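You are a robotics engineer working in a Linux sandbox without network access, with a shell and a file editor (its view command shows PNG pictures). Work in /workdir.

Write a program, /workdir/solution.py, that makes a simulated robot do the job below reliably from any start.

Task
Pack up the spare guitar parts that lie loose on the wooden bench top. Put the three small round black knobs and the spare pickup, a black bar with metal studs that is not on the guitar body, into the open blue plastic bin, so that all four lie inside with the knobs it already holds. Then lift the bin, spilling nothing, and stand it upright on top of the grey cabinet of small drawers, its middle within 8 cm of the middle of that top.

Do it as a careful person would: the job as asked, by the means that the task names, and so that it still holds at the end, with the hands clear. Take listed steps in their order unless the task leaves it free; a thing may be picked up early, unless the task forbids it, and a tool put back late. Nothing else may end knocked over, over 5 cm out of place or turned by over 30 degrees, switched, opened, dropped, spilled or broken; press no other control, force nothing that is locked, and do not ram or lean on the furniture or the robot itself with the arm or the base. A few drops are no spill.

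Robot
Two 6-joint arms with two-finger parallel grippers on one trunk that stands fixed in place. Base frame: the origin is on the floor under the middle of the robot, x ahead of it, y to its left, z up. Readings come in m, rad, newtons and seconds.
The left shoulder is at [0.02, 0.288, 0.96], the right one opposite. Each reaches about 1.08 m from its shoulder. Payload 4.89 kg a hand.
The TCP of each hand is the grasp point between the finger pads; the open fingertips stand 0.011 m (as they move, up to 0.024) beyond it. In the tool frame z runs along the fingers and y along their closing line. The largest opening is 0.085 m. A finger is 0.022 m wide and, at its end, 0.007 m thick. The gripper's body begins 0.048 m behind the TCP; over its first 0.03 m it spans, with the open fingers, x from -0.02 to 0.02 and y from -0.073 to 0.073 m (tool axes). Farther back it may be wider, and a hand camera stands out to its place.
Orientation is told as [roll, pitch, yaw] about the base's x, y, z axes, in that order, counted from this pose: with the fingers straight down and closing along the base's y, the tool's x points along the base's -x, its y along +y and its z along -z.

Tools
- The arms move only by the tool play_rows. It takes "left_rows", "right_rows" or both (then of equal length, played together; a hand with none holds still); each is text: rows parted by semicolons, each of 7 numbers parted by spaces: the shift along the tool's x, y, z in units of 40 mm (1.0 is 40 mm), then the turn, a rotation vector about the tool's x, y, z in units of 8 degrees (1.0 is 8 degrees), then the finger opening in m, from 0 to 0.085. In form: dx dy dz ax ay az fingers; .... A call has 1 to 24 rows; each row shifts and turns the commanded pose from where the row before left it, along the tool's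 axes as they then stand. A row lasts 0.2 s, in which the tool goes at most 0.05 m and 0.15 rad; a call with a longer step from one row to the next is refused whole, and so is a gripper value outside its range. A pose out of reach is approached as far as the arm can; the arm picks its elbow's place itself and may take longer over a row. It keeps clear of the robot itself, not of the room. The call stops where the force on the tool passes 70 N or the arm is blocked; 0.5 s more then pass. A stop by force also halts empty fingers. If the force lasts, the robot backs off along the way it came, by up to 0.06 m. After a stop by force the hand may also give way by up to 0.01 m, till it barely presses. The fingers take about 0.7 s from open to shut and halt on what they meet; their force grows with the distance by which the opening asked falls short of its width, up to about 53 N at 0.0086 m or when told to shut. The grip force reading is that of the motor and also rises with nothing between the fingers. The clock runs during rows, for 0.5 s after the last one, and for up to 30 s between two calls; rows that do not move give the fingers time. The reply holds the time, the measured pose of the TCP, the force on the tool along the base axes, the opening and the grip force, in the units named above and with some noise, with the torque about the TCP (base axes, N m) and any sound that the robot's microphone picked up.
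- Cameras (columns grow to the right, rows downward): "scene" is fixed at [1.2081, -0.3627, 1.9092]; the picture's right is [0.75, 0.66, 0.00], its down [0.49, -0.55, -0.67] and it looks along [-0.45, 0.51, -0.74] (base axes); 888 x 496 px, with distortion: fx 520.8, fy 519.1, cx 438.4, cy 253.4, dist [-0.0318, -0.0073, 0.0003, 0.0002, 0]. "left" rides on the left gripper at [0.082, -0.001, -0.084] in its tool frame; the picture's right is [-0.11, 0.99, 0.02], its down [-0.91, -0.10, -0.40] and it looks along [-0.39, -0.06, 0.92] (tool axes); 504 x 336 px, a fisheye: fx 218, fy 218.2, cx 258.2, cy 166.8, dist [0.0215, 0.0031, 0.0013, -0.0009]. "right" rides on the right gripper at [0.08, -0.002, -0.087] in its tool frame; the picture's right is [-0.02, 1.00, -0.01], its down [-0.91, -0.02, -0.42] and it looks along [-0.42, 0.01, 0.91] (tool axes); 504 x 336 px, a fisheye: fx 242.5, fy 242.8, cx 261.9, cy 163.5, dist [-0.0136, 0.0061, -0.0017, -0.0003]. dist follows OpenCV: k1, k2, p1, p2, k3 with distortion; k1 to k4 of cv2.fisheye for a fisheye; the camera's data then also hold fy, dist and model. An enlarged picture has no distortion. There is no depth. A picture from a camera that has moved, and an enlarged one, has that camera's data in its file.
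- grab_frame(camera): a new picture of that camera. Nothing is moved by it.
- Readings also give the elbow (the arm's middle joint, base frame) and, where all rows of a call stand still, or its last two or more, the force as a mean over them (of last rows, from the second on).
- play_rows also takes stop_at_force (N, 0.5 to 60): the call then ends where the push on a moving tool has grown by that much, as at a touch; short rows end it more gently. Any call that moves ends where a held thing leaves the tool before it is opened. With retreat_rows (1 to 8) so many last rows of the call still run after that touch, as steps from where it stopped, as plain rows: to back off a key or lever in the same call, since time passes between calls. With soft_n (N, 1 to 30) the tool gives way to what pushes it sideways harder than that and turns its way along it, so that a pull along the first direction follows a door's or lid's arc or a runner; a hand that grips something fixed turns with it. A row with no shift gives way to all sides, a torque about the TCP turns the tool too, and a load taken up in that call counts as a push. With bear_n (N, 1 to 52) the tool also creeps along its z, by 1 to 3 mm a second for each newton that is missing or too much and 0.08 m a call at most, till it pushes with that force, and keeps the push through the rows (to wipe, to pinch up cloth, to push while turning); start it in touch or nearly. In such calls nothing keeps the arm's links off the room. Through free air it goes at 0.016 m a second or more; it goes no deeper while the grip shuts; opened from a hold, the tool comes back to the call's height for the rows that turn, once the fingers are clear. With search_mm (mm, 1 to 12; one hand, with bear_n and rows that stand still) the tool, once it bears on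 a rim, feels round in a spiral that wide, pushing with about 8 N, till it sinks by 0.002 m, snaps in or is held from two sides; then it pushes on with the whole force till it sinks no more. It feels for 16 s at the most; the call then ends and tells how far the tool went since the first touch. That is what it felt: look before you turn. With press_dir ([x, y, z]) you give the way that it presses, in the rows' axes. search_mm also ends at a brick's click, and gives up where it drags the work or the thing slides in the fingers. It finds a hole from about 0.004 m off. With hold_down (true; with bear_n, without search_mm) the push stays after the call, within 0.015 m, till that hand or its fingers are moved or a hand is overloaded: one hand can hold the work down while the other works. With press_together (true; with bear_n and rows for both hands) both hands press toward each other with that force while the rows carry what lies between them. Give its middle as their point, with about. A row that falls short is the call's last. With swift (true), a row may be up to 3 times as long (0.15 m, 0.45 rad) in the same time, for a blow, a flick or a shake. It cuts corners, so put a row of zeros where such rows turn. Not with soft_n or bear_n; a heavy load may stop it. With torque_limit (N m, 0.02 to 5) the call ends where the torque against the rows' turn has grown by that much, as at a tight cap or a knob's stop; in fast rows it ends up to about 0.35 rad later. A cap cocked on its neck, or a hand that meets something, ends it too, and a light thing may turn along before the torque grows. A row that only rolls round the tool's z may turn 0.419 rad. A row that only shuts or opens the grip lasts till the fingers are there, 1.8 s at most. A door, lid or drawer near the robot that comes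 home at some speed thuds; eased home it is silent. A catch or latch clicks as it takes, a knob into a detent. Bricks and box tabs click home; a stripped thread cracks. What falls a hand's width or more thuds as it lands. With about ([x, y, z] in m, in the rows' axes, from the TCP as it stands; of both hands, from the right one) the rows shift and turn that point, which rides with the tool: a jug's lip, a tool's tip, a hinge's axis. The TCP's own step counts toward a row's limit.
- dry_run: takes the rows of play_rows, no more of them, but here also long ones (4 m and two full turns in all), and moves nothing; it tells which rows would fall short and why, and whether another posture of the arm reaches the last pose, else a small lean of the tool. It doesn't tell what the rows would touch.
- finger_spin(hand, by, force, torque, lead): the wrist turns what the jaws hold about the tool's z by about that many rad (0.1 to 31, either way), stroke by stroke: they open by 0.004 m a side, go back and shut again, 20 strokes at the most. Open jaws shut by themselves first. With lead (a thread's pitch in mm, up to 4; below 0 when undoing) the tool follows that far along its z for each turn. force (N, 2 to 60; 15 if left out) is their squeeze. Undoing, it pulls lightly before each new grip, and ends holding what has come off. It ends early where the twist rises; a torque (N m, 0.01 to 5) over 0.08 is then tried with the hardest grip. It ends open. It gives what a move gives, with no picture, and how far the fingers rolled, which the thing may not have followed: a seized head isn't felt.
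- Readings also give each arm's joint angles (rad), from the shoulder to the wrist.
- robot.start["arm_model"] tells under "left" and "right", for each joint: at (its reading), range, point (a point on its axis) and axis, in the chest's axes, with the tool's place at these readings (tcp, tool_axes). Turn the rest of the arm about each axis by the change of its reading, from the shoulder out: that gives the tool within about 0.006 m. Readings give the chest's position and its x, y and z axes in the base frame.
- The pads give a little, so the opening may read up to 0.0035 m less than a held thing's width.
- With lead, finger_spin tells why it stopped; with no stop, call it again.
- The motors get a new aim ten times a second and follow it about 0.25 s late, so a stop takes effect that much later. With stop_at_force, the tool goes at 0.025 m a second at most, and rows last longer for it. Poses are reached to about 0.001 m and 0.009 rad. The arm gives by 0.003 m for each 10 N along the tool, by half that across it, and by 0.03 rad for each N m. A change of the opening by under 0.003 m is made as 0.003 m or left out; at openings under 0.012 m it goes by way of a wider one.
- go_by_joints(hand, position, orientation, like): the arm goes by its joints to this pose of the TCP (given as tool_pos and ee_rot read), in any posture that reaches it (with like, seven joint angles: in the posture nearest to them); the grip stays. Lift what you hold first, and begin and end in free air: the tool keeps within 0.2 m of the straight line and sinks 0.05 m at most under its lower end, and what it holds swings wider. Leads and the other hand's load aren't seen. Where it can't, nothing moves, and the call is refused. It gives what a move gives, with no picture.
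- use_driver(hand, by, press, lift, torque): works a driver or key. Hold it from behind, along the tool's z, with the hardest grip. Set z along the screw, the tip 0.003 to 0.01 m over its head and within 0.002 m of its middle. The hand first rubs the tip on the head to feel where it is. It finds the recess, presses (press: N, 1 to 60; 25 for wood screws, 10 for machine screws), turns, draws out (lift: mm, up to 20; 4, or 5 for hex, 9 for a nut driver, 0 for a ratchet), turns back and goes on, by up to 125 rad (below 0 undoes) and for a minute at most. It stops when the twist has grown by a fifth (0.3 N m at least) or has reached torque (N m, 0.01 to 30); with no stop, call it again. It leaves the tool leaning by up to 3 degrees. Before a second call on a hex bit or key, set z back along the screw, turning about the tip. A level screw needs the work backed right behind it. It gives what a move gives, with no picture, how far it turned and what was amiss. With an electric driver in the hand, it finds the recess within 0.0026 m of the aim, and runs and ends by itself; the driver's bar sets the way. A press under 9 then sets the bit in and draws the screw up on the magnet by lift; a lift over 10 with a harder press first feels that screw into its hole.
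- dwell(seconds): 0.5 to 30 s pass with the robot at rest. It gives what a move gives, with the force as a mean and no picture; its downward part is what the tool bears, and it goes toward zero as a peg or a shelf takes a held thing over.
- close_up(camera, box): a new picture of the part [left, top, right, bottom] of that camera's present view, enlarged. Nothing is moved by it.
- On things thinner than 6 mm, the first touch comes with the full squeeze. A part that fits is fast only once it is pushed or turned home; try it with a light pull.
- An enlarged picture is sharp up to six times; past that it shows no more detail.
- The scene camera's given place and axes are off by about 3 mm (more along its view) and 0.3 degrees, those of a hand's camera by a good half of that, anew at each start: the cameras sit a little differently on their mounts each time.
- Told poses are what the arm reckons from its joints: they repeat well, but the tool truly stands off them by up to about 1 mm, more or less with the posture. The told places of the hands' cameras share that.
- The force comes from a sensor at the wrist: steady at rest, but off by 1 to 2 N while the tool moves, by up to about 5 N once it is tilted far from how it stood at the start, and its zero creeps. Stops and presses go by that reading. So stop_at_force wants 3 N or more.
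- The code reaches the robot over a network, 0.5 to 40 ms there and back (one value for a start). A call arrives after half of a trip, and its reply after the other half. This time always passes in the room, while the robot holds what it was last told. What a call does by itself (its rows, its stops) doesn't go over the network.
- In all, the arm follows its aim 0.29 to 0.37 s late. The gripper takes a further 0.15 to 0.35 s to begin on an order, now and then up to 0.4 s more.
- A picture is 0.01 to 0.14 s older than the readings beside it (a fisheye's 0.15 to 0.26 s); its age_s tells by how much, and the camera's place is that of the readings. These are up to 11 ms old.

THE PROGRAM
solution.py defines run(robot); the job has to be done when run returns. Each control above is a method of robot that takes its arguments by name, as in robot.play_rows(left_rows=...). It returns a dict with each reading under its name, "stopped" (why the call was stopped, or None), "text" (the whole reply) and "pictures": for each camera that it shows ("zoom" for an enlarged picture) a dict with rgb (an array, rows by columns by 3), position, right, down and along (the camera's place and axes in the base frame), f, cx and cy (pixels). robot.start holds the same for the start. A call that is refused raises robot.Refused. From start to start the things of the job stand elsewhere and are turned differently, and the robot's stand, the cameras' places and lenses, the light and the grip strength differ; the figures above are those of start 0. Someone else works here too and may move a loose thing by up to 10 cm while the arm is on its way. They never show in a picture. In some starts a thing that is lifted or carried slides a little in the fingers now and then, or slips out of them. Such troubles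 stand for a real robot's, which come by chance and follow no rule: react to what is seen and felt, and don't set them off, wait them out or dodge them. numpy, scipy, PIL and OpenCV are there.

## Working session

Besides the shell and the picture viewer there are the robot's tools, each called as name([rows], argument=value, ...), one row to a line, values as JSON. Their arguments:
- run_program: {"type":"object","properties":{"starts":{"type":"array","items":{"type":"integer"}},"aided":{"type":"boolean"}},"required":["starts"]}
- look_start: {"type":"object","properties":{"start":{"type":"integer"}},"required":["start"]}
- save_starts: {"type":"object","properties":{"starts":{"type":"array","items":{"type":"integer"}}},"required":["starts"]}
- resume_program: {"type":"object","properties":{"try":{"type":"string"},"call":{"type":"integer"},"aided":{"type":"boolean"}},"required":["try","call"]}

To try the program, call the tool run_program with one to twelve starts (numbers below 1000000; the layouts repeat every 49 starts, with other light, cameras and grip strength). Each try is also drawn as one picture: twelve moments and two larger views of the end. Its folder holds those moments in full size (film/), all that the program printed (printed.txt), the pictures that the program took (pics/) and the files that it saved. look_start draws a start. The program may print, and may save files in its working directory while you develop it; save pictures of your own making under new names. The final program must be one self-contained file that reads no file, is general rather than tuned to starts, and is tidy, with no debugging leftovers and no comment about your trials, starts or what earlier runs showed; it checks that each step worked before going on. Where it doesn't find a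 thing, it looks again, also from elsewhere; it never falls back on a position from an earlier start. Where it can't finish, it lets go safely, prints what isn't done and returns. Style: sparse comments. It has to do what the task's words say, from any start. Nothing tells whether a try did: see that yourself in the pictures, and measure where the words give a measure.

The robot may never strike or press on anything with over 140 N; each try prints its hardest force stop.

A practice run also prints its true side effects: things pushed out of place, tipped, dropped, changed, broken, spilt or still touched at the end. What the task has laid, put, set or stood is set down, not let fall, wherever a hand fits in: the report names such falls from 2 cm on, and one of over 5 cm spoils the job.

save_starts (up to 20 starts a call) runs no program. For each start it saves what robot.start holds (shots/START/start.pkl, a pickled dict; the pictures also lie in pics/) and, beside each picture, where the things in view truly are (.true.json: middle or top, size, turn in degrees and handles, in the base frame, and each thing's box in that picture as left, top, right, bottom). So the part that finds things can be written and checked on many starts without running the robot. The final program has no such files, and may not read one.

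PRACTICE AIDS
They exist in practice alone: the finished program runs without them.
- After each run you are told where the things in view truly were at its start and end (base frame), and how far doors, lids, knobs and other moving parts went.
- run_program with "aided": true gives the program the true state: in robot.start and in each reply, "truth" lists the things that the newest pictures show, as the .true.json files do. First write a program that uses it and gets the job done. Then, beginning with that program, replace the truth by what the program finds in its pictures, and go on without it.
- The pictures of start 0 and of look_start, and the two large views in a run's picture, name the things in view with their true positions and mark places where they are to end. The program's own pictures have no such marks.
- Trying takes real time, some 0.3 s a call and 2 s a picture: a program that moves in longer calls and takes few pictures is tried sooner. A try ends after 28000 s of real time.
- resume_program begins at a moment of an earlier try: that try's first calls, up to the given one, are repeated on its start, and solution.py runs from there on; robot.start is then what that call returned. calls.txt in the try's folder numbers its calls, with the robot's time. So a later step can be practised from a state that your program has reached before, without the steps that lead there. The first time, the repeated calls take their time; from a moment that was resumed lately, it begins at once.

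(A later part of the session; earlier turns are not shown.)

```bash
cd /workdir; cat > summ.py <<'E'
import json,pickle,glob,numpy as np
for s in range(49):
    try: d=pickle.load(open(f'shots/{s}/start.pkl','rb'))
    except: continue
    th={}
    for c in ('scene','left','right'):
        for t in json.load(open(f'shots/{s}/pics/000_{c}.true.json'))['things']:
            th[(t['name'],tuple(t.get('centre',t.get('top'))))]=t
    print('==',s,'scene',d['pictures']['scene']['position'],d['pictures']['scene']['along'],d['pictures']['scene']['f'],'L',d['left_tool_pos'],'R',d['right_tool_pos'],d['chest position'])
    for k in sorted(th):
        t=th[k]
        print('   ',k[0],k[1],t['size'],t['yaw'],t.get('tilt'),t.get('foot_top_z'),t.get('handles',''))
E
python3 summ.py
```

```text
== 0 scene [ 1.2081 -0.3627  1.9092] [-0.4453  0.5056 -0.739 ] 520.8 L [0.3347, 0.1966, 1.3228] R [0.3527, -0.1618, 1.3234] [0.0001, -0.0001, 0.96]
    control knob (0.281, 0.133, 0.838) [0.023, 0.023, 0.016] 166.0 0 [0.831, 0.846] 
    control knob (0.504, 0.131, 0.838) [0.023, 0.023, 0.016] -131.0 0 [0.831, 0.846] 
    control knob (0.506, -0.1, 0.838) [0.023, 0.023, 0.016] 62.0 0 [0.831, 0.846] 
    knob bin (0.687, -0.197, 0.892) [0.146, 0.229, 0.122] 146.0 0 [0.831, 0.952] [[0.75, -0.105, 0.894]]
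    parts cabinet top (1.024, 0.577, 1.123) [0.378, 0.144] -46.0 None None 
    spare pickup (0.46, 0.029, 0.839) [0.092, 0.029, 0.018] 74.0 0 [0.831, 0.848] 
== 1 scene [ 1.302  -0.306   1.7822] [-0.561   0.51   -0.6521] 561.7 L [0.3762, 0.2892, 1.2978] R [0.3804, -0.0765, 1.2979] [-0.0002, -0.0, 0.9598]
    control knob (0.33, 0.159, 0.82) [0.023, 0.023, 0.015] -138.0 0 [0.813, 0.828] 
    control knob (0.442, 0.133, 0.82) [0.023, 0.023, 0.015] 99.0 0 [0.813, 0.828] 
    control knob (0.567, 0.114, 0.82) [0.023, 0.023, 0.015] -21.0 0 [0.813, 0.828] 
    knob bin (0.626, -0.129, 0.872) [0.143, 0.224, 0.119] -107.0 0 [0.813, 0.932] [[0.521, -0.097, 0.874]]
    parts cabinet top (0.97, 0.633, 1.098) [0.369, 0.141] -44.0 None None 
    spare pickup (0.397, 0.078, 0.821) [0.089, 0.029, 0.017] 94.0 0 [0.813, 0.83] 
== 2 scene [0.3931 0.8747 1.9643] [ 0.3591 -0.5558 -0.7497] 513.8 L [0.3428, 0.1816, 1.4178] R [0.3683, -0.1215, 1.3946] [0.0, 0.0, 0.96]
    control knob (0.406, 0.161, 0.891) [0.025, 0.025, 0.017] 75.0 0 [0.882, 0.899] 
    control knob (0.443, 0.121, 0.891) [0.025, 0.025, 0.017] 104.0 0 [0.882, 0.899] 
    control knob (0.457, 0.412, 0.891) [0.025, 0.025, 0.017] -162.0 0 [0.882, 0.899] 
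    knob bin (0.845, -0.208, 0.948) [0.156, 0.245, 0.13] 42.0 0 [0.882, 1.013] [[0.926, -0.296, 0.95]]
    parts cabinet top (1.016, 0.654, 1.195) [0.404, 0.154] -44.0 None None 
    spare pickup (0.538, 0.158, 0.892) [0.098, 0.031, 0.019] 7.0 0 [0.882, 0.901] 
== 3 scene [0.4122 0.8665 2.0203] [ 0.3103 -0.546  -0.7782] 547.9 L [0.3179, 0.2222, 1.396] R [0.3709, -0.1129, 1.3959] [-0.0001, -0.0, 0.9599]
    control knob (0.409, -0.057, 0.89) [0.025, 0.025, 0.017] 90.0 0 [0.882, 0.898] 
    control knob (0.496, 0.036, 0.89) [0.025, 0.025, 0.017] 127.0 0 [0.882, 0.898] 
    control knob (0.497, 0.426, 0.89) [0.025, 0.025, 0.017] 94.0 0 [0.882, 0.898] 
    knob bin (0.676, -0.185, 0.947) [0.157, 0.246, 0.131] -122.0 0 [0.882, 1.013] [[0.574, -0.121, 0.949]]
    parts cabinet top (1.043, 0.612, 1.196) [0.407, 0.155] -47.0 None None 
    spare pickup (0.48, 0.131, 0.891) [0.099, 0.031, 0.019] -121.0 0 [0.882, 0.9] 
== 4 scene [0.0217 1.2282 2.0503] [ 0.4867 -0.6287 -0.6066] 648.0 L [0.3198, 0.2195, 1.4196] R [0.3863, -0.0361, 1.4194] [-0.0001, 0.0001, 0.9601]
    control knob (0.393, 0.201, 0.912) [0.025, 0.025, 0.017] -117.0 0 [0.904, 0.92] 
    control knob (0.395, 0.356, 0.912) [0.025, 0.025, 0.017] -92.0 0 [0.904, 0.92] 
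    control knob (0.493, 0.257, 0.912) [0.025, 0.025, 0.017] -64.0 0 [0.904, 0.92] 
    knob bin (0.825, -0.171, 0.97) [0.158, 0.248, 0.132] -157.0 0 [0.904, 1.035] [[0.777, -0.06, 0.972]]
    parts cabinet top (0.981, 0.756, 1.22) [0.409, 0.156] -40.0 None None 
    spare pickup (0.512, 0.101, 0.913) [0.099, 0.032, 0.019] -106.0 0 [0.904, 0.923] 
== 5 scene [ 0.078  -1.0286  1.5719] [ 0.3283  0.8768 -0.3513] 661.0 L [0.4091, 0.2405, 1.2762] R [0.3837, -0.0566, 1.3071] [-0.0001, -0.0001, 0.9601]
    control knob (0.274, 0.177, 0.805) [0.022, 0.022, 0.015] 142.0 0 [0.797, 0.812] 
    control knob (0.399, 0.297, 0.805) [0.022, 0.022, 0.015] -123.0 0 [0.797, 0.812] 
    control knob (0.475, 0.17, 0.805) [0.022, 0.022, 0.015] 22.0 0 [0.797, 0.812] 
    knob bin (0.797, -0.169, 0.856) [0.139, 0.218, 0.116] -34.0 0 [0.797, 0.914] [[0.737, -0.257, 0.858]]
    parts cabinet top (0.961, 0.645, 1.076) [0.36, 0.137] -42.0 None None 
    spare pickup (0.543, 0.143, 0.806) [0.087, 0.028, 0.017] 66.0 0 [0.797, 0.814] 
== 6 scene [ 1.0218 -0.3502  2.0606] [-0.3017  0.5715 -0.7631] 476.0 L [0.3363, 0.1933, 1.4361] R [0.3769, -0.0941, 1.4354] [0.0001, -0.0001, 0.9601]
    control knob (0.37, 0.107, 0.922) [0.026, 0.026, 0.017] 101.0 0 [0.913, 0.931] 
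    control knob (0.444, 0.196, 0.922) [0.026, 0.026, 0.017] -116.0 0 [0.913, 0.931] 
    control knob (0.445, 0.083, 0.922) [0.026, 0.026, 0.017] 98.0 0 [0.913, 0.931] 
    knob bin (0.702, -0.097, 0.981) [0.161, 0.252, 0.134] -35.0 0 [0.913, 1.048] [[0.631, -0.197, 0.983]]
    parts cabinet top (1.013, 0.713, 1.236) [0.417, 0.159] -45.0 None None 
    spare pickup (0.501, -0.068, 0.923) [0.101, 0.032, 0.019] -2.0 0 [0.913, 0.933] 
== 7 scene [ 1.2127 -0.1698  2.1067] [-0.4475  0.3728 -0.8129] 563.5 L [0.3447, 0.1792, 1.4012] R [0.3748, -0.1002, 1.4006] [-0.0001, 0.0002, 0.96]
    control knob (0.256, 0.194, 0.895) [0.025, 0.025, 0.017] 117.0 0 [0.886, 0.903] 
    control knob (0.327, 0.054, 0.895) [0.025, 0.025, 0.017] -140.0 0 [0.886, 0.903] 
    control knob (0.407, -0.066, 0.895) [0.025, 0.025, 0.017] 169.0 0 [0.886, 0.903] 
    knob bin (0.605, -0.175, 0.952) [0.157, 0.247, 0.131] -64.0 0 [0.886, 1.017] [[0.496, -0.228, 0.954]]
    parts cabinet top (0.989, 0.622, 1.201) [0.407, 0.155] -47.0 None None 
    spare pickup (0.546, 0.055, 0.896) [0.099, 0.031, 0.019] 40.0 0 [0.886, 0.905] 
== 8 scene [ 1.2832 -0.4747  1.8726] [-0.5243  0.5853 -0.6185] 481.3 L [0.3553, 0.1548, 1.4242] R [0.3653, -0.1317, 1.4234] [0.0, 0.0001, 0.96]
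    control knob (0.377, 0.269, 0.915) [0.025, 0.025, 0.017] 179.0 0 [0.907, 0.924] 
    control knob (0.395, 0.13, 0.915) [0.025, 0.025, 0.017] 168.0 0 [0.907, 0.924] 
    control knob (0.471, -0.002, 0.915) [0.025, 0.025, 0.017] -89.0 0 [0.907, 0.924] 
    knob bin (0.627, -0.236, 0.973) [0.159, 0.249, 0.132] 32.0 0 [0.907, 1.039] [[0.691, -0.339, 0.975]]
    parts cabinet top (0.98, 0.661, 1.224) [0.41, 0.157] -45.0 None None 
    spare pickup (0.364, 0.004, 0.916) [0.099, 0.032, 0.019] 94.0 0 [0.907, 0.926] 
== 9 scene [0.4175 0.8046 2.0742] [ 0.3192 -0.4699 -0.823 ] 567.8 L [0.3417, 0.1838, 1.4202] R [0.3848, -0.0511, 1.4197] [0.0001, 0.0001, 0.9601]
    control knob (0.215, 0.25, 0.911) [0.025, 0.025, 0.017] -40.0 0 [0.903, 0.92] 
    control knob (0.383, 0.077, 0.911) [0.025, 0.025, 0.017] 101.0 0 [0.903, 0.92] 
    control knob (0.442, 0.185, 0.911) [0.025, 0.025, 0.017] -135.0 0 [0.903, 0.92] 
    knob bin (0.634, -0.154, 0.969) [0.159, 0.249, 0.132] 132.0 0 [0.903, 1.035] [[0.724, -0.073, 0.971]]
    parts cabinet top (1.01, 0.62, 1.22) [0.41, 0.157] -50.0 None None 
    spare pickup (0.485, 0.087, 0.912) [0.099, 0.032, 0.019] 85.0 0 [0.903, 0.922] 
== 10 scene [0.2766 0.9832 1.8769] [ 0.4317 -0.6368 -0.6389] 557.8 L [0.3254, 0.2115, 1.4279] R [0.385, -0.0542, 1.4025] [-0.0002, -0.0, 0.96]
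    control knob (0.404, 0.127, 0.897) [0.025, 0.025, 0.017] -16.0 0 [0.888, 0.905] 
    control knob (0.415, 0.225, 0.897) [0.025, 0.025, 0.017] 34.0 0 [0.888, 0.905] 
    control knob (0.486, 0.172, 0.897) [0.025, 0.025, 0.017] 43.0 0 [0.888, 0.905] 
    knob bin (0.766, -0.112, 0.954) [0.157, 0.247, 0.131] -147.0 0 [0.888, 1.019] [[0.701, -0.012, 0.956]]
    parts cabinet top (0.997, 0.696, 1.203) [0.407, 0.155] -42.0 None None 
    spare pickup (0.482, -0.026, 0.898) [0.099, 0.031, 0.019] -53.0 0 [0.888, 0.907] 
== 11 scene [ 1.0509 -0.3605  1.9666] [-0.351   0.5381 -0.7663] 519.4 L [0.3345, 0.1965, 1.363] R [0.3726, -0.1089, 1.3117] [-0.0001, 0.0, 0.96]
    control knob (0.366, 0.03, 0.83) [0.023, 0.023, 0.015] -5.0 0 [0.822, 0.838] 
    control knob (0.522, 0.087, 0.83) [0.023, 0.023, 0.015] -106.0 0 [0.822, 0.838] 
    control knob (0.534, 0.183, 0.83) [0.023, 0.023, 0.015] -114.0 0 [0.822, 0.838] 
    knob bin (0.645, -0.087, 0.883) [0.145, 0.227, 0.121] -2.0 0 [0.822, 0.943] [[0.64, -0.197, 0.885]]
    parts cabinet top (0.933, 0.643, 1.112) [0.375, 0.143] -42.0 None None 
    spare pickup (0.458, 0.055, 0.831) [0.091, 0.029, 0.017] -77.0 0 [0.822, 0.84] 
== 12 scene [0.4484 1.1611 1.9188] [ 0.2687 -0.6904 -0.6717] 598.5 L [0.3144, 0.2279, 1.4485] R [0.3795, -0.0781, 1.4221] [0.0001, -0.0, 0.96]
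    control knob (0.358, 0.115, 0.914) [0.025, 0.025, 0.017] -124.0 0 [0.906, 0.922] 
    control knob (0.386, 0.313, 0.914) [0.025, 0.025, 0.017] 120.0 0 [0.906, 0.922] 
    control knob (0.464, 0.101, 0.914) [0.025, 0.025, 0.017] -54.0 0 [0.906, 0.922] 
    knob bin (0.673, -0.002, 0.972) [0.158, 0.248, 0.132] -35.0 0 [0.906, 1.038] [[0.604, -0.1, 0.974]]
    parts cabinet top (1.0, 0.776, 1.222) [0.41, 0.156] -39.0 None None 
    spare pickup (0.508, 0.064, 0.915) [0.099, 0.032, 0.019] 56.0 0 [0.906, 0.925] 
== 13 scene [ 0.2462 -0.6405  1.45  ] [ 0.3166  0.865  -0.3892] 501.0 L [0.4585, 0.3226, 1.2667] R [0.3867, -0.0358, 1.2998] [0.0001, -0.0001, 0.9599]
    control knob (0.346, 0.197, 0.796) [0.022, 0.022, 0.015] -176.0 0 [0.788, 0.803] 
    control knob (0.462, 0.191, 0.796) [0.022, 0.022, 0.015] -34.0 0 [0.788, 0.803] 
    control knob (0.495, 0.241, 0.796) [0.022, 0.022, 0.015] -148.0 0 [0.788, 0.803] 
    knob bin (0.804, -0.069, 0.846) [0.139, 0.218, 0.116] 10.0 0 [0.788, 0.904] [[0.824, -0.174, 0.849]]
    parts cabinet top (0.934, 0.728, 1.067) [0.36, 0.137] -38.0 None None 
    spare pickup (0.519, 0.161, 0.797) [0.087, 0.028, 0.017] 68.0 0 [0.788, 0.805] 
== 14 scene [ 1.1391 -1.0745  1.8411] [-0.3206  0.8407 -0.4364] 648.0 L [0.3337, 0.1979, 1.4087] R [0.3669, -0.126, 1.4082] [0.0, 0.0002, 0.96]
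    control knob (0.21, 0.191, 0.903) [0.025, 0.025, 0.017] 60.0 0 [0.895, 0.911] 
    control knob (0.461, 0.15, 0.903) [0.025, 0.025, 0.017] 147.0 0 [0.895, 0.911] 
    control knob (0.47, -0.008, 0.903) [0.025, 0.025, 0.017] 123.0 0 [0.895, 0.911] 
    knob bin (0.696, -0.185, 0.96) [0.157, 0.246, 0.131] -144.0 0 [0.895, 1.025] [[0.626, -0.088, 0.962]]
    parts cabinet top (0.997, 0.666, 1.209) [0.406, 0.155] -43.0 None None 
    spare pickup (0.395, 0.13, 0.904) [0.098, 0.031, 0.019] -84.0 0 [0.895, 0.913] 
== 15 scene [ 1.2081 -0.1768  1.8984] [-0.4694  0.4349 -0.7684] 499.2 L [0.3206, 0.219, 1.3212] R [0.3809, -0.0703, 1.362] [0.0003, 0.0, 0.9601]
    control knob (0.428, 0.36, 0.837) [0.023, 0.023, 0.016] 24.0 0 [0.829, 0.845] 
    control knob (0.449, 0.111, 0.837) [0.023, 0.023, 0.016] -148.0 0 [0.829, 0.845] 
    control knob (0.571, 0.163, 0.837) [0.023, 0.023, 0.016] 69.0 0 [0.829, 0.845] 
    knob bin (0.722, -0.077, 0.89) [0.146, 0.229, 0.122] -62.0 0 [0.829, 0.951] [[0.624, -0.128, 0.892]]
    parts cabinet top (0.976, 0.685, 1.121) [0.378, 0.144] -42.0 None None 
    spare pickup (0.508, 0.194, 0.838) [0.092, 0.029, 0.018] -128.0 0 [0.829, 0.847] 
== 16 scene [0.5147 0.8792 1.9241] [ 0.1854 -0.6556 -0.732 ] 569.5 L [0.3633, 0.137, 1.3031] R [0.3385, -0.1892, 1.3033] [0.0001, 0.0, 0.96]
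    control knob (0.33, 0.166, 0.821) [0.023, 0.023, 0.015] -77.0 0 [0.813, 0.829] 
    control knob (0.43, -0.067, 0.821) [0.023, 0.023, 0.015] -136.0 0 [0.813, 0.829] 
    control knob (0.503, 0.065, 0.821) [0.023, 0.023, 0.015] 176.0 0 [0.813, 0.829] 
    knob bin (0.774, -0.31, 0.874) [0.145, 0.227, 0.121] -69.0 0 [0.813, 0.934] [[0.671, -0.351, 0.876]]
    parts cabinet top (1.065, 0.501, 1.104) [0.376, 0.143] -51.0 None None 
    spare pickup (0.493, -0.036, 0.822) [0.091, 0.029, 0.017] 126.0 0 [0.813, 0.831] 
== 17 scene [1.3625 0.3034 2.2424] [-0.6222  0.1642 -0.7654] 531.6 L [0.2809, 0.3825, 1.4316] R [0.5133, -0.2813, 1.2297] [0.0001, 0.0003, 0.96]
    control knob (0.293, 0.449, 0.919) [0.026, 0.026, 0.017] -34.0 0 [0.911, 0.928] 
    control knob (0.307, 0.568, 0.919) [0.026, 0.026, 0.017] 28.0 0 [0.911, 0.928] 
    control knob (0.498, 0.622, 0.919) [0.026, 0.026, 0.017] -25.0 0 [0.911, 0.928] 
    knob bin (0.852, 0.51, 0.978) [0.161, 0.251, 0.134] -110.0 0 [0.911, 1.045] [[0.737, 0.552, 0.98]]
    parts cabinet top (0.482, 1.318, 1.232) [0.415, 0.158] 4.0 None None 
    spare pickup (0.603, 0.543, 0.921) [0.101, 0.032, 0.019] 119.0 0 [0.911, 0.93] 
== 18 scene [0.4671 0.8201 1.9177] [ 0.2428 -0.5348 -0.8093] 571.4 L [0.3923, 0.2676, 1.2938] R [0.3857, -0.0407, 1.3531] [-0.0, -0.0, 0.9598]
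    control knob (0.384, 0.359, 0.816) [0.023, 0.023, 0.015] -18.0 0 [0.808, 0.823] 
    control knob (0.386, 0.285, 0.816) [0.023, 0.023, 0.015] -27.0 0 [0.808, 0.823] 
    control knob (0.482, 0.106, 0.816) [0.023, 0.023, 0.015] -107.0 0 [0.808, 0.823] 
    knob bin (0.645, -0.124, 0.868) [0.143, 0.224, 0.119] 6.0 0 [0.808, 0.927] [[0.657, -0.233, 0.87]]
    parts cabinet top (0.968, 0.598, 1.094) [0.37, 0.141] -48.0 None None 
    spare pickup (0.504, 0.005, 0.817) [0.09, 0.029, 0.017] 47.0 0 [0.808, 0.825] 
== 19 scene [0.8763 0.2291 2.1798] [-0.1432  0.1292 -0.9812] 563.3 L [0.3503, 0.3199, 1.3238] R [0.3848, -0.0495, 1.3238] [0.0001, 0.0001, 0.9601]
    control knob (0.422, 0.123, 0.839) [0.023, 0.023, 0.016] 75.0 0 [0.831, 0.847] 
    control knob (0.468, 0.187, 0.839) [0.023, 0.023, 0.016] -59.0 0 [0.831, 0.847] 
    control knob (0.572, 0.434, 0.839) [0.023, 0.023, 0.016] 148.0 0 [0.831, 0.847] 
    knob bin (0.691, -0.053, 0.892) [0.146, 0.229, 0.122] 49.0 0 [0.831, 0.953] [[0.776, -0.126, 0.894]]
    parts cabinet top (0.968, 0.701, 1.124) [0.379, 0.144] -43.0 None None 
    spare pickup (0.402, 0.069, 0.84) [0.092, 0.029, 0.018] 133.0 0 [0.831, 0.849] 
== 20 scene [ 0.6106 -0.6625  1.6303] [-0.026   0.8352 -0.5494] 469.6 L [0.3458, 0.1762, 1.2954] R [0.3776, -0.0896, 1.2725] [0.0002, 0.0, 0.9598]
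    control knob (0.4, -0.01, 0.799) [0.023, 0.023, 0.015] 70.0 0 [0.791, 0.806] 
    control knob (0.412, 0.134, 0.799) [0.023, 0.023, 0.015] 78.0 0 [0.791, 0.806] 
    control knob (0.558, 0.116, 0.799) [0.023, 0.023, 0.015] -14.0 0 [0.791, 0.806] 
    knob bin (0.677, -0.125, 0.85) [0.141, 0.221, 0.117] 92.0 0 [0.791, 0.908] [[0.784, -0.121, 0.852]]
    parts cabinet top (0.955, 0.581, 1.073) [0.364, 0.139] -44.0 None None 
    spare pickup (0.453, -0.009, 0.8) [0.088, 0.028, 0.017] -42.0 0 [0.791, 0.808] 
== 21 scene [ 1.3851 -0.3899  1.7508] [-0.6265  0.5713 -0.5302] 568.3 L [0.3295, 0.2042, 1.3986] R [0.3706, -0.1153, 1.3985] [0.0, -0.0001, 0.9599]
    control knob (0.383, 0.184, 0.892) [0.025, 0.025, 0.017] 4.0 0 [0.884, 0.901] 
    control knob (0.503, 0.07, 0.892) [0.025, 0.025, 0.017] -49.0 0 [0.884, 0.901] 
    control knob (0.578, 0.353, 0.892) [0.025, 0.025, 0.017] -65.0 0 [0.884, 0.901] 
    knob bin (0.622, -0.183, 0.95) [0.157, 0.247, 0.131] -60.0 0 [0.884, 1.015] [[0.518, -0.242, 0.952]]
    parts cabinet top (1.004, 0.6, 1.199) [0.407, 0.155] -48.0 None None 
    spare pickup (0.387, -0.095, 0.893) [0.099, 0.031, 0.019] -34.0 0 [0.884, 0.903] 
== 22 scene [0.2736 0.9637 1.8856] [ 0.3815 -0.6743 -0.6322] 545.9 L [0.3537, 0.1591, 1.4083] R [0.3762, -0.0966, 1.4418] [0.0, -0.0001, 0.96]
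    control knob (0.317, 0.165, 0.901) [0.025, 0.025, 0.017] -18.0 0 [0.892, 0.909] 
    control knob (0.349, 0.055, 0.901) [0.025, 0.025, 0.017] 156.0 0 [0.892, 0.909] 
    control knob (0.419, 0.118, 0.901) [0.025, 0.025, 0.017] -30.0 0 [0.892, 0.909] 
    knob bin (0.715, -0.165, 0.958) [0.158, 0.248, 0.132] -144.0 0 [0.892, 1.024] [[0.644, -0.067, 0.96]]
    parts cabinet top (1.035, 0.586, 1.208) [0.409, 0.156] -48.0 None None 
    spare pickup (0.441, -0.076, 0.902) [0.099, 0.032, 0.019] 71.0 0 [0.892, 0.911] 
== 23 scene [ 1.3577 -0.136   1.9212] [-0.6157  0.4053 -0.6758] 588.9 L [0.3118, 0.2306, 1.4171] R [0.3851, -0.0458, 1.3827] [0.0, 0.0, 0.9598]
    control knob (0.387, 0.219, 0.883) [0.025, 0.025, 0.016] -153.0 0 [0.875, 0.891] 
    control knob (0.514, 0.063, 0.883) [0.025, 0.025, 0.016] 15.0 0 [0.875, 0.891] 
    control knob (0.643, 0.307, 0.883) [0.025, 0.025, 0.016] -70.0 0 [0.875, 0.891] 
    knob bin (0.566, -0.112, 0.939) [0.154, 0.241, 0.128] 32.0 0 [0.875, 1.003] [[0.628, -0.211, 0.941]]
    parts cabinet top (0.982, 0.668, 1.183) [0.399, 0.152] -44.0 None None 
    spare pickup (0.437, 0.13, 0.884) [0.097, 0.031, 0.018] -21.0 0 [0.875, 0.893] 
== 24 scene [ 1.199  -0.6889  1.2767] [-0.49    0.8491 -0.1971] 667.5 L [0.4366, 0.3516, 1.2835] R [0.3819, -0.0676, 1.3076] [0.0001, 0.0, 0.9601]
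    control knob (0.326, 0.23, 0.791) [0.022, 0.022, 0.015] -128.0 0 [0.784, 0.798] 
    control knob (0.354, 0.134, 0.791) [0.022, 0.022, 0.015] -132.0 0 [0.784, 0.798] 
    control knob (0.404, 0.212, 0.791) [0.022, 0.022, 0.015] -173.0 0 [0.784, 0.798] 
    knob bin (0.761, -0.007, 0.841) [0.138, 0.217, 0.115] 50.0 0 [0.784, 0.899] [[0.842, -0.075, 0.843]]
    parts cabinet top (0.92, 0.721, 1.06) [0.358, 0.136] -41.0 None None 
    spare pickup (0.503, 0.266, 0.792) [0.087, 0.028, 0.017] -125.0 0 [0.784, 0.8] 
== 25 scene [ 1.0517 -0.3173  2.107 ] [-0.3207  0.4856 -0.8132] 457.0 L [0.3478, 0.1721, 1.4475] R [0.3727, -0.1074, 1.4464] [0.0, -0.0, 0.96]
    control knob (0.399, 0.143, 0.932) [0.026, 0.026, 0.017] -30.0 0 [0.923, 0.941] 
    control knob (0.473, 0.136, 0.932) [0.026, 0.026, 0.017] -173.0 0 [0.923, 0.941] 
    control knob (0.502, -0.004, 0.932) [0.026, 0.026, 0.017] -35.0 0 [0.923, 0.941] 
    knob bin (0.637, -0.196, 0.991) [0.162, 0.254, 0.135] 121.0 0 [0.923, 1.058] [[0.743, -0.132, 0.993]]
    parts cabinet top (1.023, 0.617, 1.247) [0.419, 0.16] -48.0 None None 
    spare pickup (0.44, 0.038, 0.933) [0.102, 0.032, 0.019] 26.0 0 [0.923, 0.943] 
== 26 scene [-0.1557  0.952   1.9949] [ 0.7167 -0.2029 -0.6673] 626.6 L [0.2777, 0.3846, 1.4613] R [0.5127, -0.282, 1.2299] [0.0001, 0.0001, 0.9598]
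    control knob (0.386, 0.389, 0.928) [0.026, 0.026, 0.017] 15.0 0 [0.919, 0.936] 
    control knob (0.464, 0.708, 0.928) [0.026, 0.026, 0.017] 87.0 0 [0.919, 0.936] 
    control knob (0.542, 0.366, 0.928) [0.026, 0.026, 0.017] 108.0 0 [0.919, 0.936] 
    knob bin (0.985, 0.273, 0.986) [0.161, 0.251, 0.134] -117.0 0 [0.919, 1.053] [[0.875, 0.328, 0.989]]
    parts cabinet top (0.645, 1.167, 1.24) [0.415, 0.158] -4.0 None None 
    spare pickup (0.736, 0.411, 0.929) [0.101, 0.032, 0.019] -22.0 0 [0.919, 0.939] 
== 27 scene [ 1.1708 -0.1646  1.902 ] [-0.4342  0.3526 -0.8289] 559.9 L [0.4192, 0.2227, 1.2538] R [0.3789, -0.0826, 1.3242] [0.0, -0.0, 0.9601]
    control knob (0.358, 0.194, 0.785) [0.022, 0.022, 0.015] -164.0 0 [0.778, 0.792] 
    control knob (0.411, 0.195, 0.785) [0.022, 0.022, 0.015] -8.0 0 [0.778, 0.792] 
    control knob (0.514, 0.04, 0.785) [0.022, 0.022, 0.015] -42.0 0 [0.778, 0.792] 
    knob bin (0.64, -0.161, 0.835) [0.138, 0.217, 0.115] 90.0 0 [0.778, 0.893] [[0.746, -0.162, 0.837]]
    parts cabinet top (0.984, 0.512, 1.055) [0.358, 0.137] -49.0 None None 
    spare pickup (0.4, 0.016, 0.786) [0.087, 0.028, 0.017] -140.0 0 [0.778, 0.794] 
== 28 scene [0.1444 0.7575 1.746 ] [ 0.5781 -0.5496 -0.6032] 569.7 L [0.3587, 0.1481, 1.3186] R [0.3553, -0.1556, 1.3187] [-0.0001, -0.0, 0.9601]
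    control knob (0.437, 0.023, 0.837) [0.023, 0.023, 0.015] 10.0 0 [0.829, 0.845] 
    control knob (0.544, 0.044, 0.837) [0.023, 0.023, 0.015] 82.0 0 [0.829, 0.845] 
    control knob (0.583, 0.032, 0.837) [0.023, 0.023, 0.015] -47.0 0 [0.829, 0.845] 
    knob bin (0.772, -0.243, 0.89) [0.145, 0.227, 0.121] -153.0 0 [0.829, 0.95] [[0.722, -0.144, 0.892]]
    parts cabinet top (0.987, 0.597, 1.119) [0.374, 0.143] -44.0 None None 
    spare pickup (0.519, -0.087, 0.838) [0.091, 0.029, 0.017] 159.0 0 [0.829, 0.847] 
== 29 scene [ 1.2693 -0.15    1.9074] [-0.5568  0.3563 -0.7504] 679.5 L [0.3494, 0.1688, 1.2816] R [0.3691, -0.1194, 1.3336] [-0.0, -0.0, 0.9599]
    control knob (0.351, 0.029, 0.809) [0.022, 0.022, 0.015] -75.0 0 [0.801, 0.816] 
    control knob (0.356, 0.202, 0.809) [0.022, 0.022, 0.015] -155.0 0 [0.801, 0.816] 
    control knob (0.42, 0.005, 0.809) [0.022, 0.022, 0.015] 42.0 0 [0.801, 0.816] 
    knob bin (0.535, -0.145, 0.86) [0.14, 0.22, 0.117] -123.0 0 [0.801, 0.918] [[0.446, -0.087, 0.862]]
    parts cabinet top (0.979, 0.486, 1.082) [0.363, 0.138] -50.0 None None 
    spare pickup (0.452, 0.092, 0.81) [0.088, 0.028, 0.017] -166.0 0 [0.801, 0.818] 
== 30 scene [ 1.4289 -0.3471  1.7794] [-0.6123  0.4576 -0.6447] 606.5 L [0.3689, 0.121, 1.2804] R [0.3648, -0.1321, 1.2795] [-0.0, -0.0, 0.96]
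    control knob (0.3, 0.102, 0.808) [0.022, 0.022, 0.015] -106.0 0 [0.8, 0.815] 
    control knob (0.391, 0.154, 0.808) [0.022, 0.022, 0.015] 170.0 0 [0.8, 0.815] 
    control knob (0.454, -0.124, 0.808) [0.022, 0.022, 0.015] -60.0 0 [0.8, 0.815] 
    knob bin (0.698, -0.24, 0.858) [0.14, 0.219, 0.117] -35.0 0 [0.8, 0.917] [[0.637, -0.328, 0.86]]
    parts cabinet top (1.019, 0.49, 1.08) [0.362, 0.138] -50.0 None None 
    spare pickup (0.44, 0.024, 0.808) [0.088, 0.028, 0.017] -176.0 0 [0.8, 0.817] 
== 31 scene [ 0.5577 -0.6606  1.7695] [ 0.0268  0.8312 -0.5553] 401.7 L [0.3401, 0.1873, 1.4222] R [0.3758, -0.0961, 1.4226] [0.0001, -0.0001, 0.96]
    control knob (0.362, 0.015, 0.913) [0.025, 0.025, 0.017] -138.0 0 [0.904, 0.921] 
    control knob (0.391, 0.12, 0.913) [0.025, 0.025, 0.017] -25.0 0 [0.904, 0.921] 
    control knob (0.588, 0.025, 0.913) [0.025, 0.025, 0.017] 68.0 0 [0.904, 0.921] 
    knob bin (0.62, -0.143, 0.971) [0.159, 0.249, 0.132] 129.0 0 [0.904, 1.037] [[0.714, -0.066, 0.973]]
    parts cabinet top (1.017, 0.632, 1.222) [0.411, 0.157] -47.0 None None 
    spare pickup (0.483, 0.017, 0.914) [0.1, 0.032, 0.019] 22.0 0 [0.904, 0.924] 
== 32 scene [1.2531 0.1462 2.0405] [-0.5569  0.2329 -0.7973] 610.1 L [0.3212, 0.2174, 1.3816] R [0.3837, -0.0557, 1.4088] [-0.0001, -0.0, 0.96]
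    control knob (0.282, 0.316, 0.882) [0.025, 0.025, 0.016] 28.0 0 [0.873, 0.89] 
    control knob (0.361, 0.096, 0.882) [0.025, 0.025, 0.016] 91.0 0 [0.873, 0.89] 
    control knob (0.412, 0.001, 0.882) [0.025, 0.025, 0.016] -96.0 0 [0.873, 0.89] 
    knob bin (0.611, -0.039, 0.938) [0.154, 0.242, 0.128] 118.0 0 [0.873, 1.002] [[0.715, 0.015, 0.94]]
    parts cabinet top (0.926, 0.705, 1.182) [0.399, 0.152] -40.0 None None 
    spare pickup (0.447, 0.151, 0.883) [0.097, 0.031, 0.019] -59.0 0 [0.873, 0.892] 
== 33 scene [ 1.3064 -0.2711  1.8489] [-0.5503  0.5623 -0.6173] 535.9 L [0.307, 0.237, 1.4295] R [0.3847, -0.0476, 1.4295] [-0.0001, -0.0001, 0.9601]
    control knob (0.319, 0.13, 0.917) [0.026, 0.026, 0.017] 106.0 0 [0.909, 0.926] 
    control knob (0.399, 0.312, 0.917) [0.026, 0.026, 0.017] 94.0 0 [0.909, 0.926] 
    control knob (0.559, 0.081, 0.917) [0.026, 0.026, 0.017] -98.0 0 [0.909, 0.926] 
    knob bin (0.626, -0.058, 0.976) [0.16, 0.251, 0.134] -83.0 0 [0.909, 1.042] [[0.504, -0.072, 0.978]]
    parts cabinet top (1.026, 0.685, 1.23) [0.415, 0.158] -43.0 None None 
    spare pickup (0.406, 0.016, 0.918) [0.101, 0.032, 0.019] -35.0 0 [0.909, 0.928] 
== 34 scene [-0.339   0.9245  2.1402] [ 0.6622 -0.2171 -0.7172] 593.2 L [0.2916, 0.3739, 1.4285] R [0.5126, -0.282, 1.2295] [-0.0001, 0.0001, 0.96]
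    control knob (0.336, 0.519, 0.914) [0.026, 0.026, 0.017] -48.0 0 [0.906, 0.923] 
    control knob (0.486, 0.261, 0.914) [0.026, 0.026, 0.017] 98.0 0 [0.906, 0.923] 
    control knob (0.514, 0.345, 0.914) [0.026, 0.026, 0.017] 146.0 0 [0.906, 0.923] 
    knob bin (0.687, 0.383, 0.973) [0.161, 0.253, 0.134] -177.0 0 [0.906, 1.04] [[0.68, 0.506, 0.975]]
    parts cabinet top (0.588, 1.185, 1.228) [0.417, 0.159] -2.0 None None 
    spare pickup (0.53, 0.464, 0.915) [0.101, 0.032, 0.019] -139.0 0 [0.906, 0.925] 
== 35 scene [1.1096 0.032  2.308 ] [-0.2752  0.1762 -0.9451] 534.8 L [0.3589, 0.1487, 1.4279] R [0.3713, -0.1113, 1.4062] [-0.0001, 0.0, 0.9599]
    control knob (0.27, 0.222, 0.901) [0.025, 0.025, 0.017] 121.0 0 [0.892, 0.909] 
    control knob (0.515, 0.158, 0.901) [0.025, 0.025, 0.017] -56.0 0 [0.892, 0.909] 
    control knob (0.536, -0.033, 0.901) [0.025, 0.025, 0.017] -166.0 0 [0.892, 0.909] 
    knob bin (0.767, -0.217, 0.958) [0.157, 0.246, 0.131] 85.0 0 [0.892, 1.023] [[0.887, -0.227, 0.96]]
    parts cabinet top (0.966, 0.662, 1.206) [0.406, 0.155] -42.0 None None 
    spare pickup (0.331, 0.028, 0.902) [0.098, 0.031, 0.019] 138.0 0 [0.892, 0.911] 
== 36 scene [ 0.9453 -0.705   1.7867] [-0.2743  0.8181 -0.5054] 554.2 L [0.3017, 0.2442, 1.4315] R [0.3743, -0.1024, 1.431] [0.0, -0.0001, 0.9598]
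    control knob (0.321, 0.233, 0.917) [0.026, 0.026, 0.017] -161.0 0 [0.908, 0.926] 
    control knob (0.405, -0.065, 0.917) [0.026, 0.026, 0.017] -159.0 0 [0.908, 0.926] 
    control knob (0.676, 0.269, 0.917) [0.026, 0.026, 0.017] 36.0 0 [0.908, 0.926] 
    knob bin (0.605, -0.085, 0.976) [0.162, 0.253, 0.135] -128.0 0 [0.908, 1.043] [[0.507, -0.01, 0.978]]
    parts cabinet top (1.046, 0.618, 1.231) [0.418, 0.159] -49.0 None None 
    spare pickup (0.363, 0.083, 0.918) [0.101, 0.032, 0.019] -114.0 0 [0.908, 0.928] 
== 37 scene [ 0.99   -0.7949  1.4252] [-0.3276  0.867  -0.3755] 495.0 L [0.3515, 0.1653, 1.28] R [0.3484, -0.1709, 1.3084] [0.0001, 0.0001, 0.9599]
    control knob (0.43, -0.03, 0.804) [0.023, 0.023, 0.015] -44.0 0 [0.797, 0.812] 
    control knob (0.473, 0.129, 0.804) [0.023, 0.023, 0.015] -107.0 0 [0.797, 0.812] 
    control knob (0.505, 0.01, 0.804) [0.023, 0.023, 0.015] -35.0 0 [0.797, 0.812] 
    knob bin (0.732, -0.264, 0.856) [0.142, 0.222, 0.118] 113.0 0 [0.797, 0.915] [[0.831, -0.222, 0.858]]
    parts cabinet top (0.945, 0.57, 1.08) [0.367, 0.14] -44.0 None None 
    spare pickup (0.575, 0.028, 0.805) [0.089, 0.028, 0.017] -69.0 0 [0.797, 0.814] 
== 38 scene [ 0.456  -0.7429  1.2935] [ 0.0488  0.9603 -0.2745] 533.1 L [0.3809, 0.2825, 1.337] R [0.3769, -0.0921, 1.2681] [-0.0, 0.0001, 0.9599]
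    control knob (0.369, 0.363, 0.797) [0.022, 0.022, 0.015] -117.0 0 [0.79, 0.805] 
    control knob (0.392, 0.073, 0.797) [0.022, 0.022, 0.015] 53.0 0 [0.79, 0.805] 
    control knob (0.506, 0.218, 0.797) [0.022, 0.022, 0.015] 136.0 0 [0.79, 0.805] 
    knob bin (0.677, -0.089, 0.848) [0.139, 0.218, 0.116] -19.0 0 [0.79, 0.906] [[0.643, -0.189, 0.85]]
    parts cabinet top (0.888, 0.701, 1.068) [0.36, 0.137] -40.0 None None 
    spare pickup (0.456, 0.054, 0.798) [0.087, 0.028, 0.017] 42.0 0 [0.79, 0.807] 
```

```bash
cd /workdir; mkdir -p view; cat > mont.py <<'E'
import pickle,numpy as np,cv2,sys
def mont(ss,cam,out,cols,scale=1):
    ims=[]
    for s in ss:
        d=pickle.load(open(f'shots/{s}/start.pkl','rb'))
        im=d['pictures'][cam]['rgb'][:,:,::-1].copy()
        im=cv2.resize(im,None,fx=scale,fy=scale,interpolation=cv2.INTER_AREA if scale<1 else cv2.INTER_CUBIC)
        cv2.putText(im,str(s),(5,20),0,0.7,(0,255,255),2)
        ims.append(im)
    h=max(i.shape[0] for i in ims); w=max(i.shape[1] for i in ims)
    ims=[cv2.copyMakeBorder(i,0,h-i.shape[0],0,w-i.shape[1],0) for i in ims]
    while len(ims)%cols: ims.append(ims[0]*0)
    cv2.imwrite(out,np.vstack([np.hstack(ims[i:i+cols]) for i in range(0,len(ims),cols)]))
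if __name__=='__main__':
    for k in range(7):
        mont([s for s in range(k*6,k*6+6) if s<39],'scene',f'view/scene{k}.png',2)
    for k in range(4):
        mont([s for s in range(k*12,k*12+12) if s<39],'left',f'view/left{k}.png',3)
        mont([s for s in range(k*12,k*12+12) if s<39],'right',f'view/right{k}.png',3)
E
python3 mont.py
```

```text
(no output)
```

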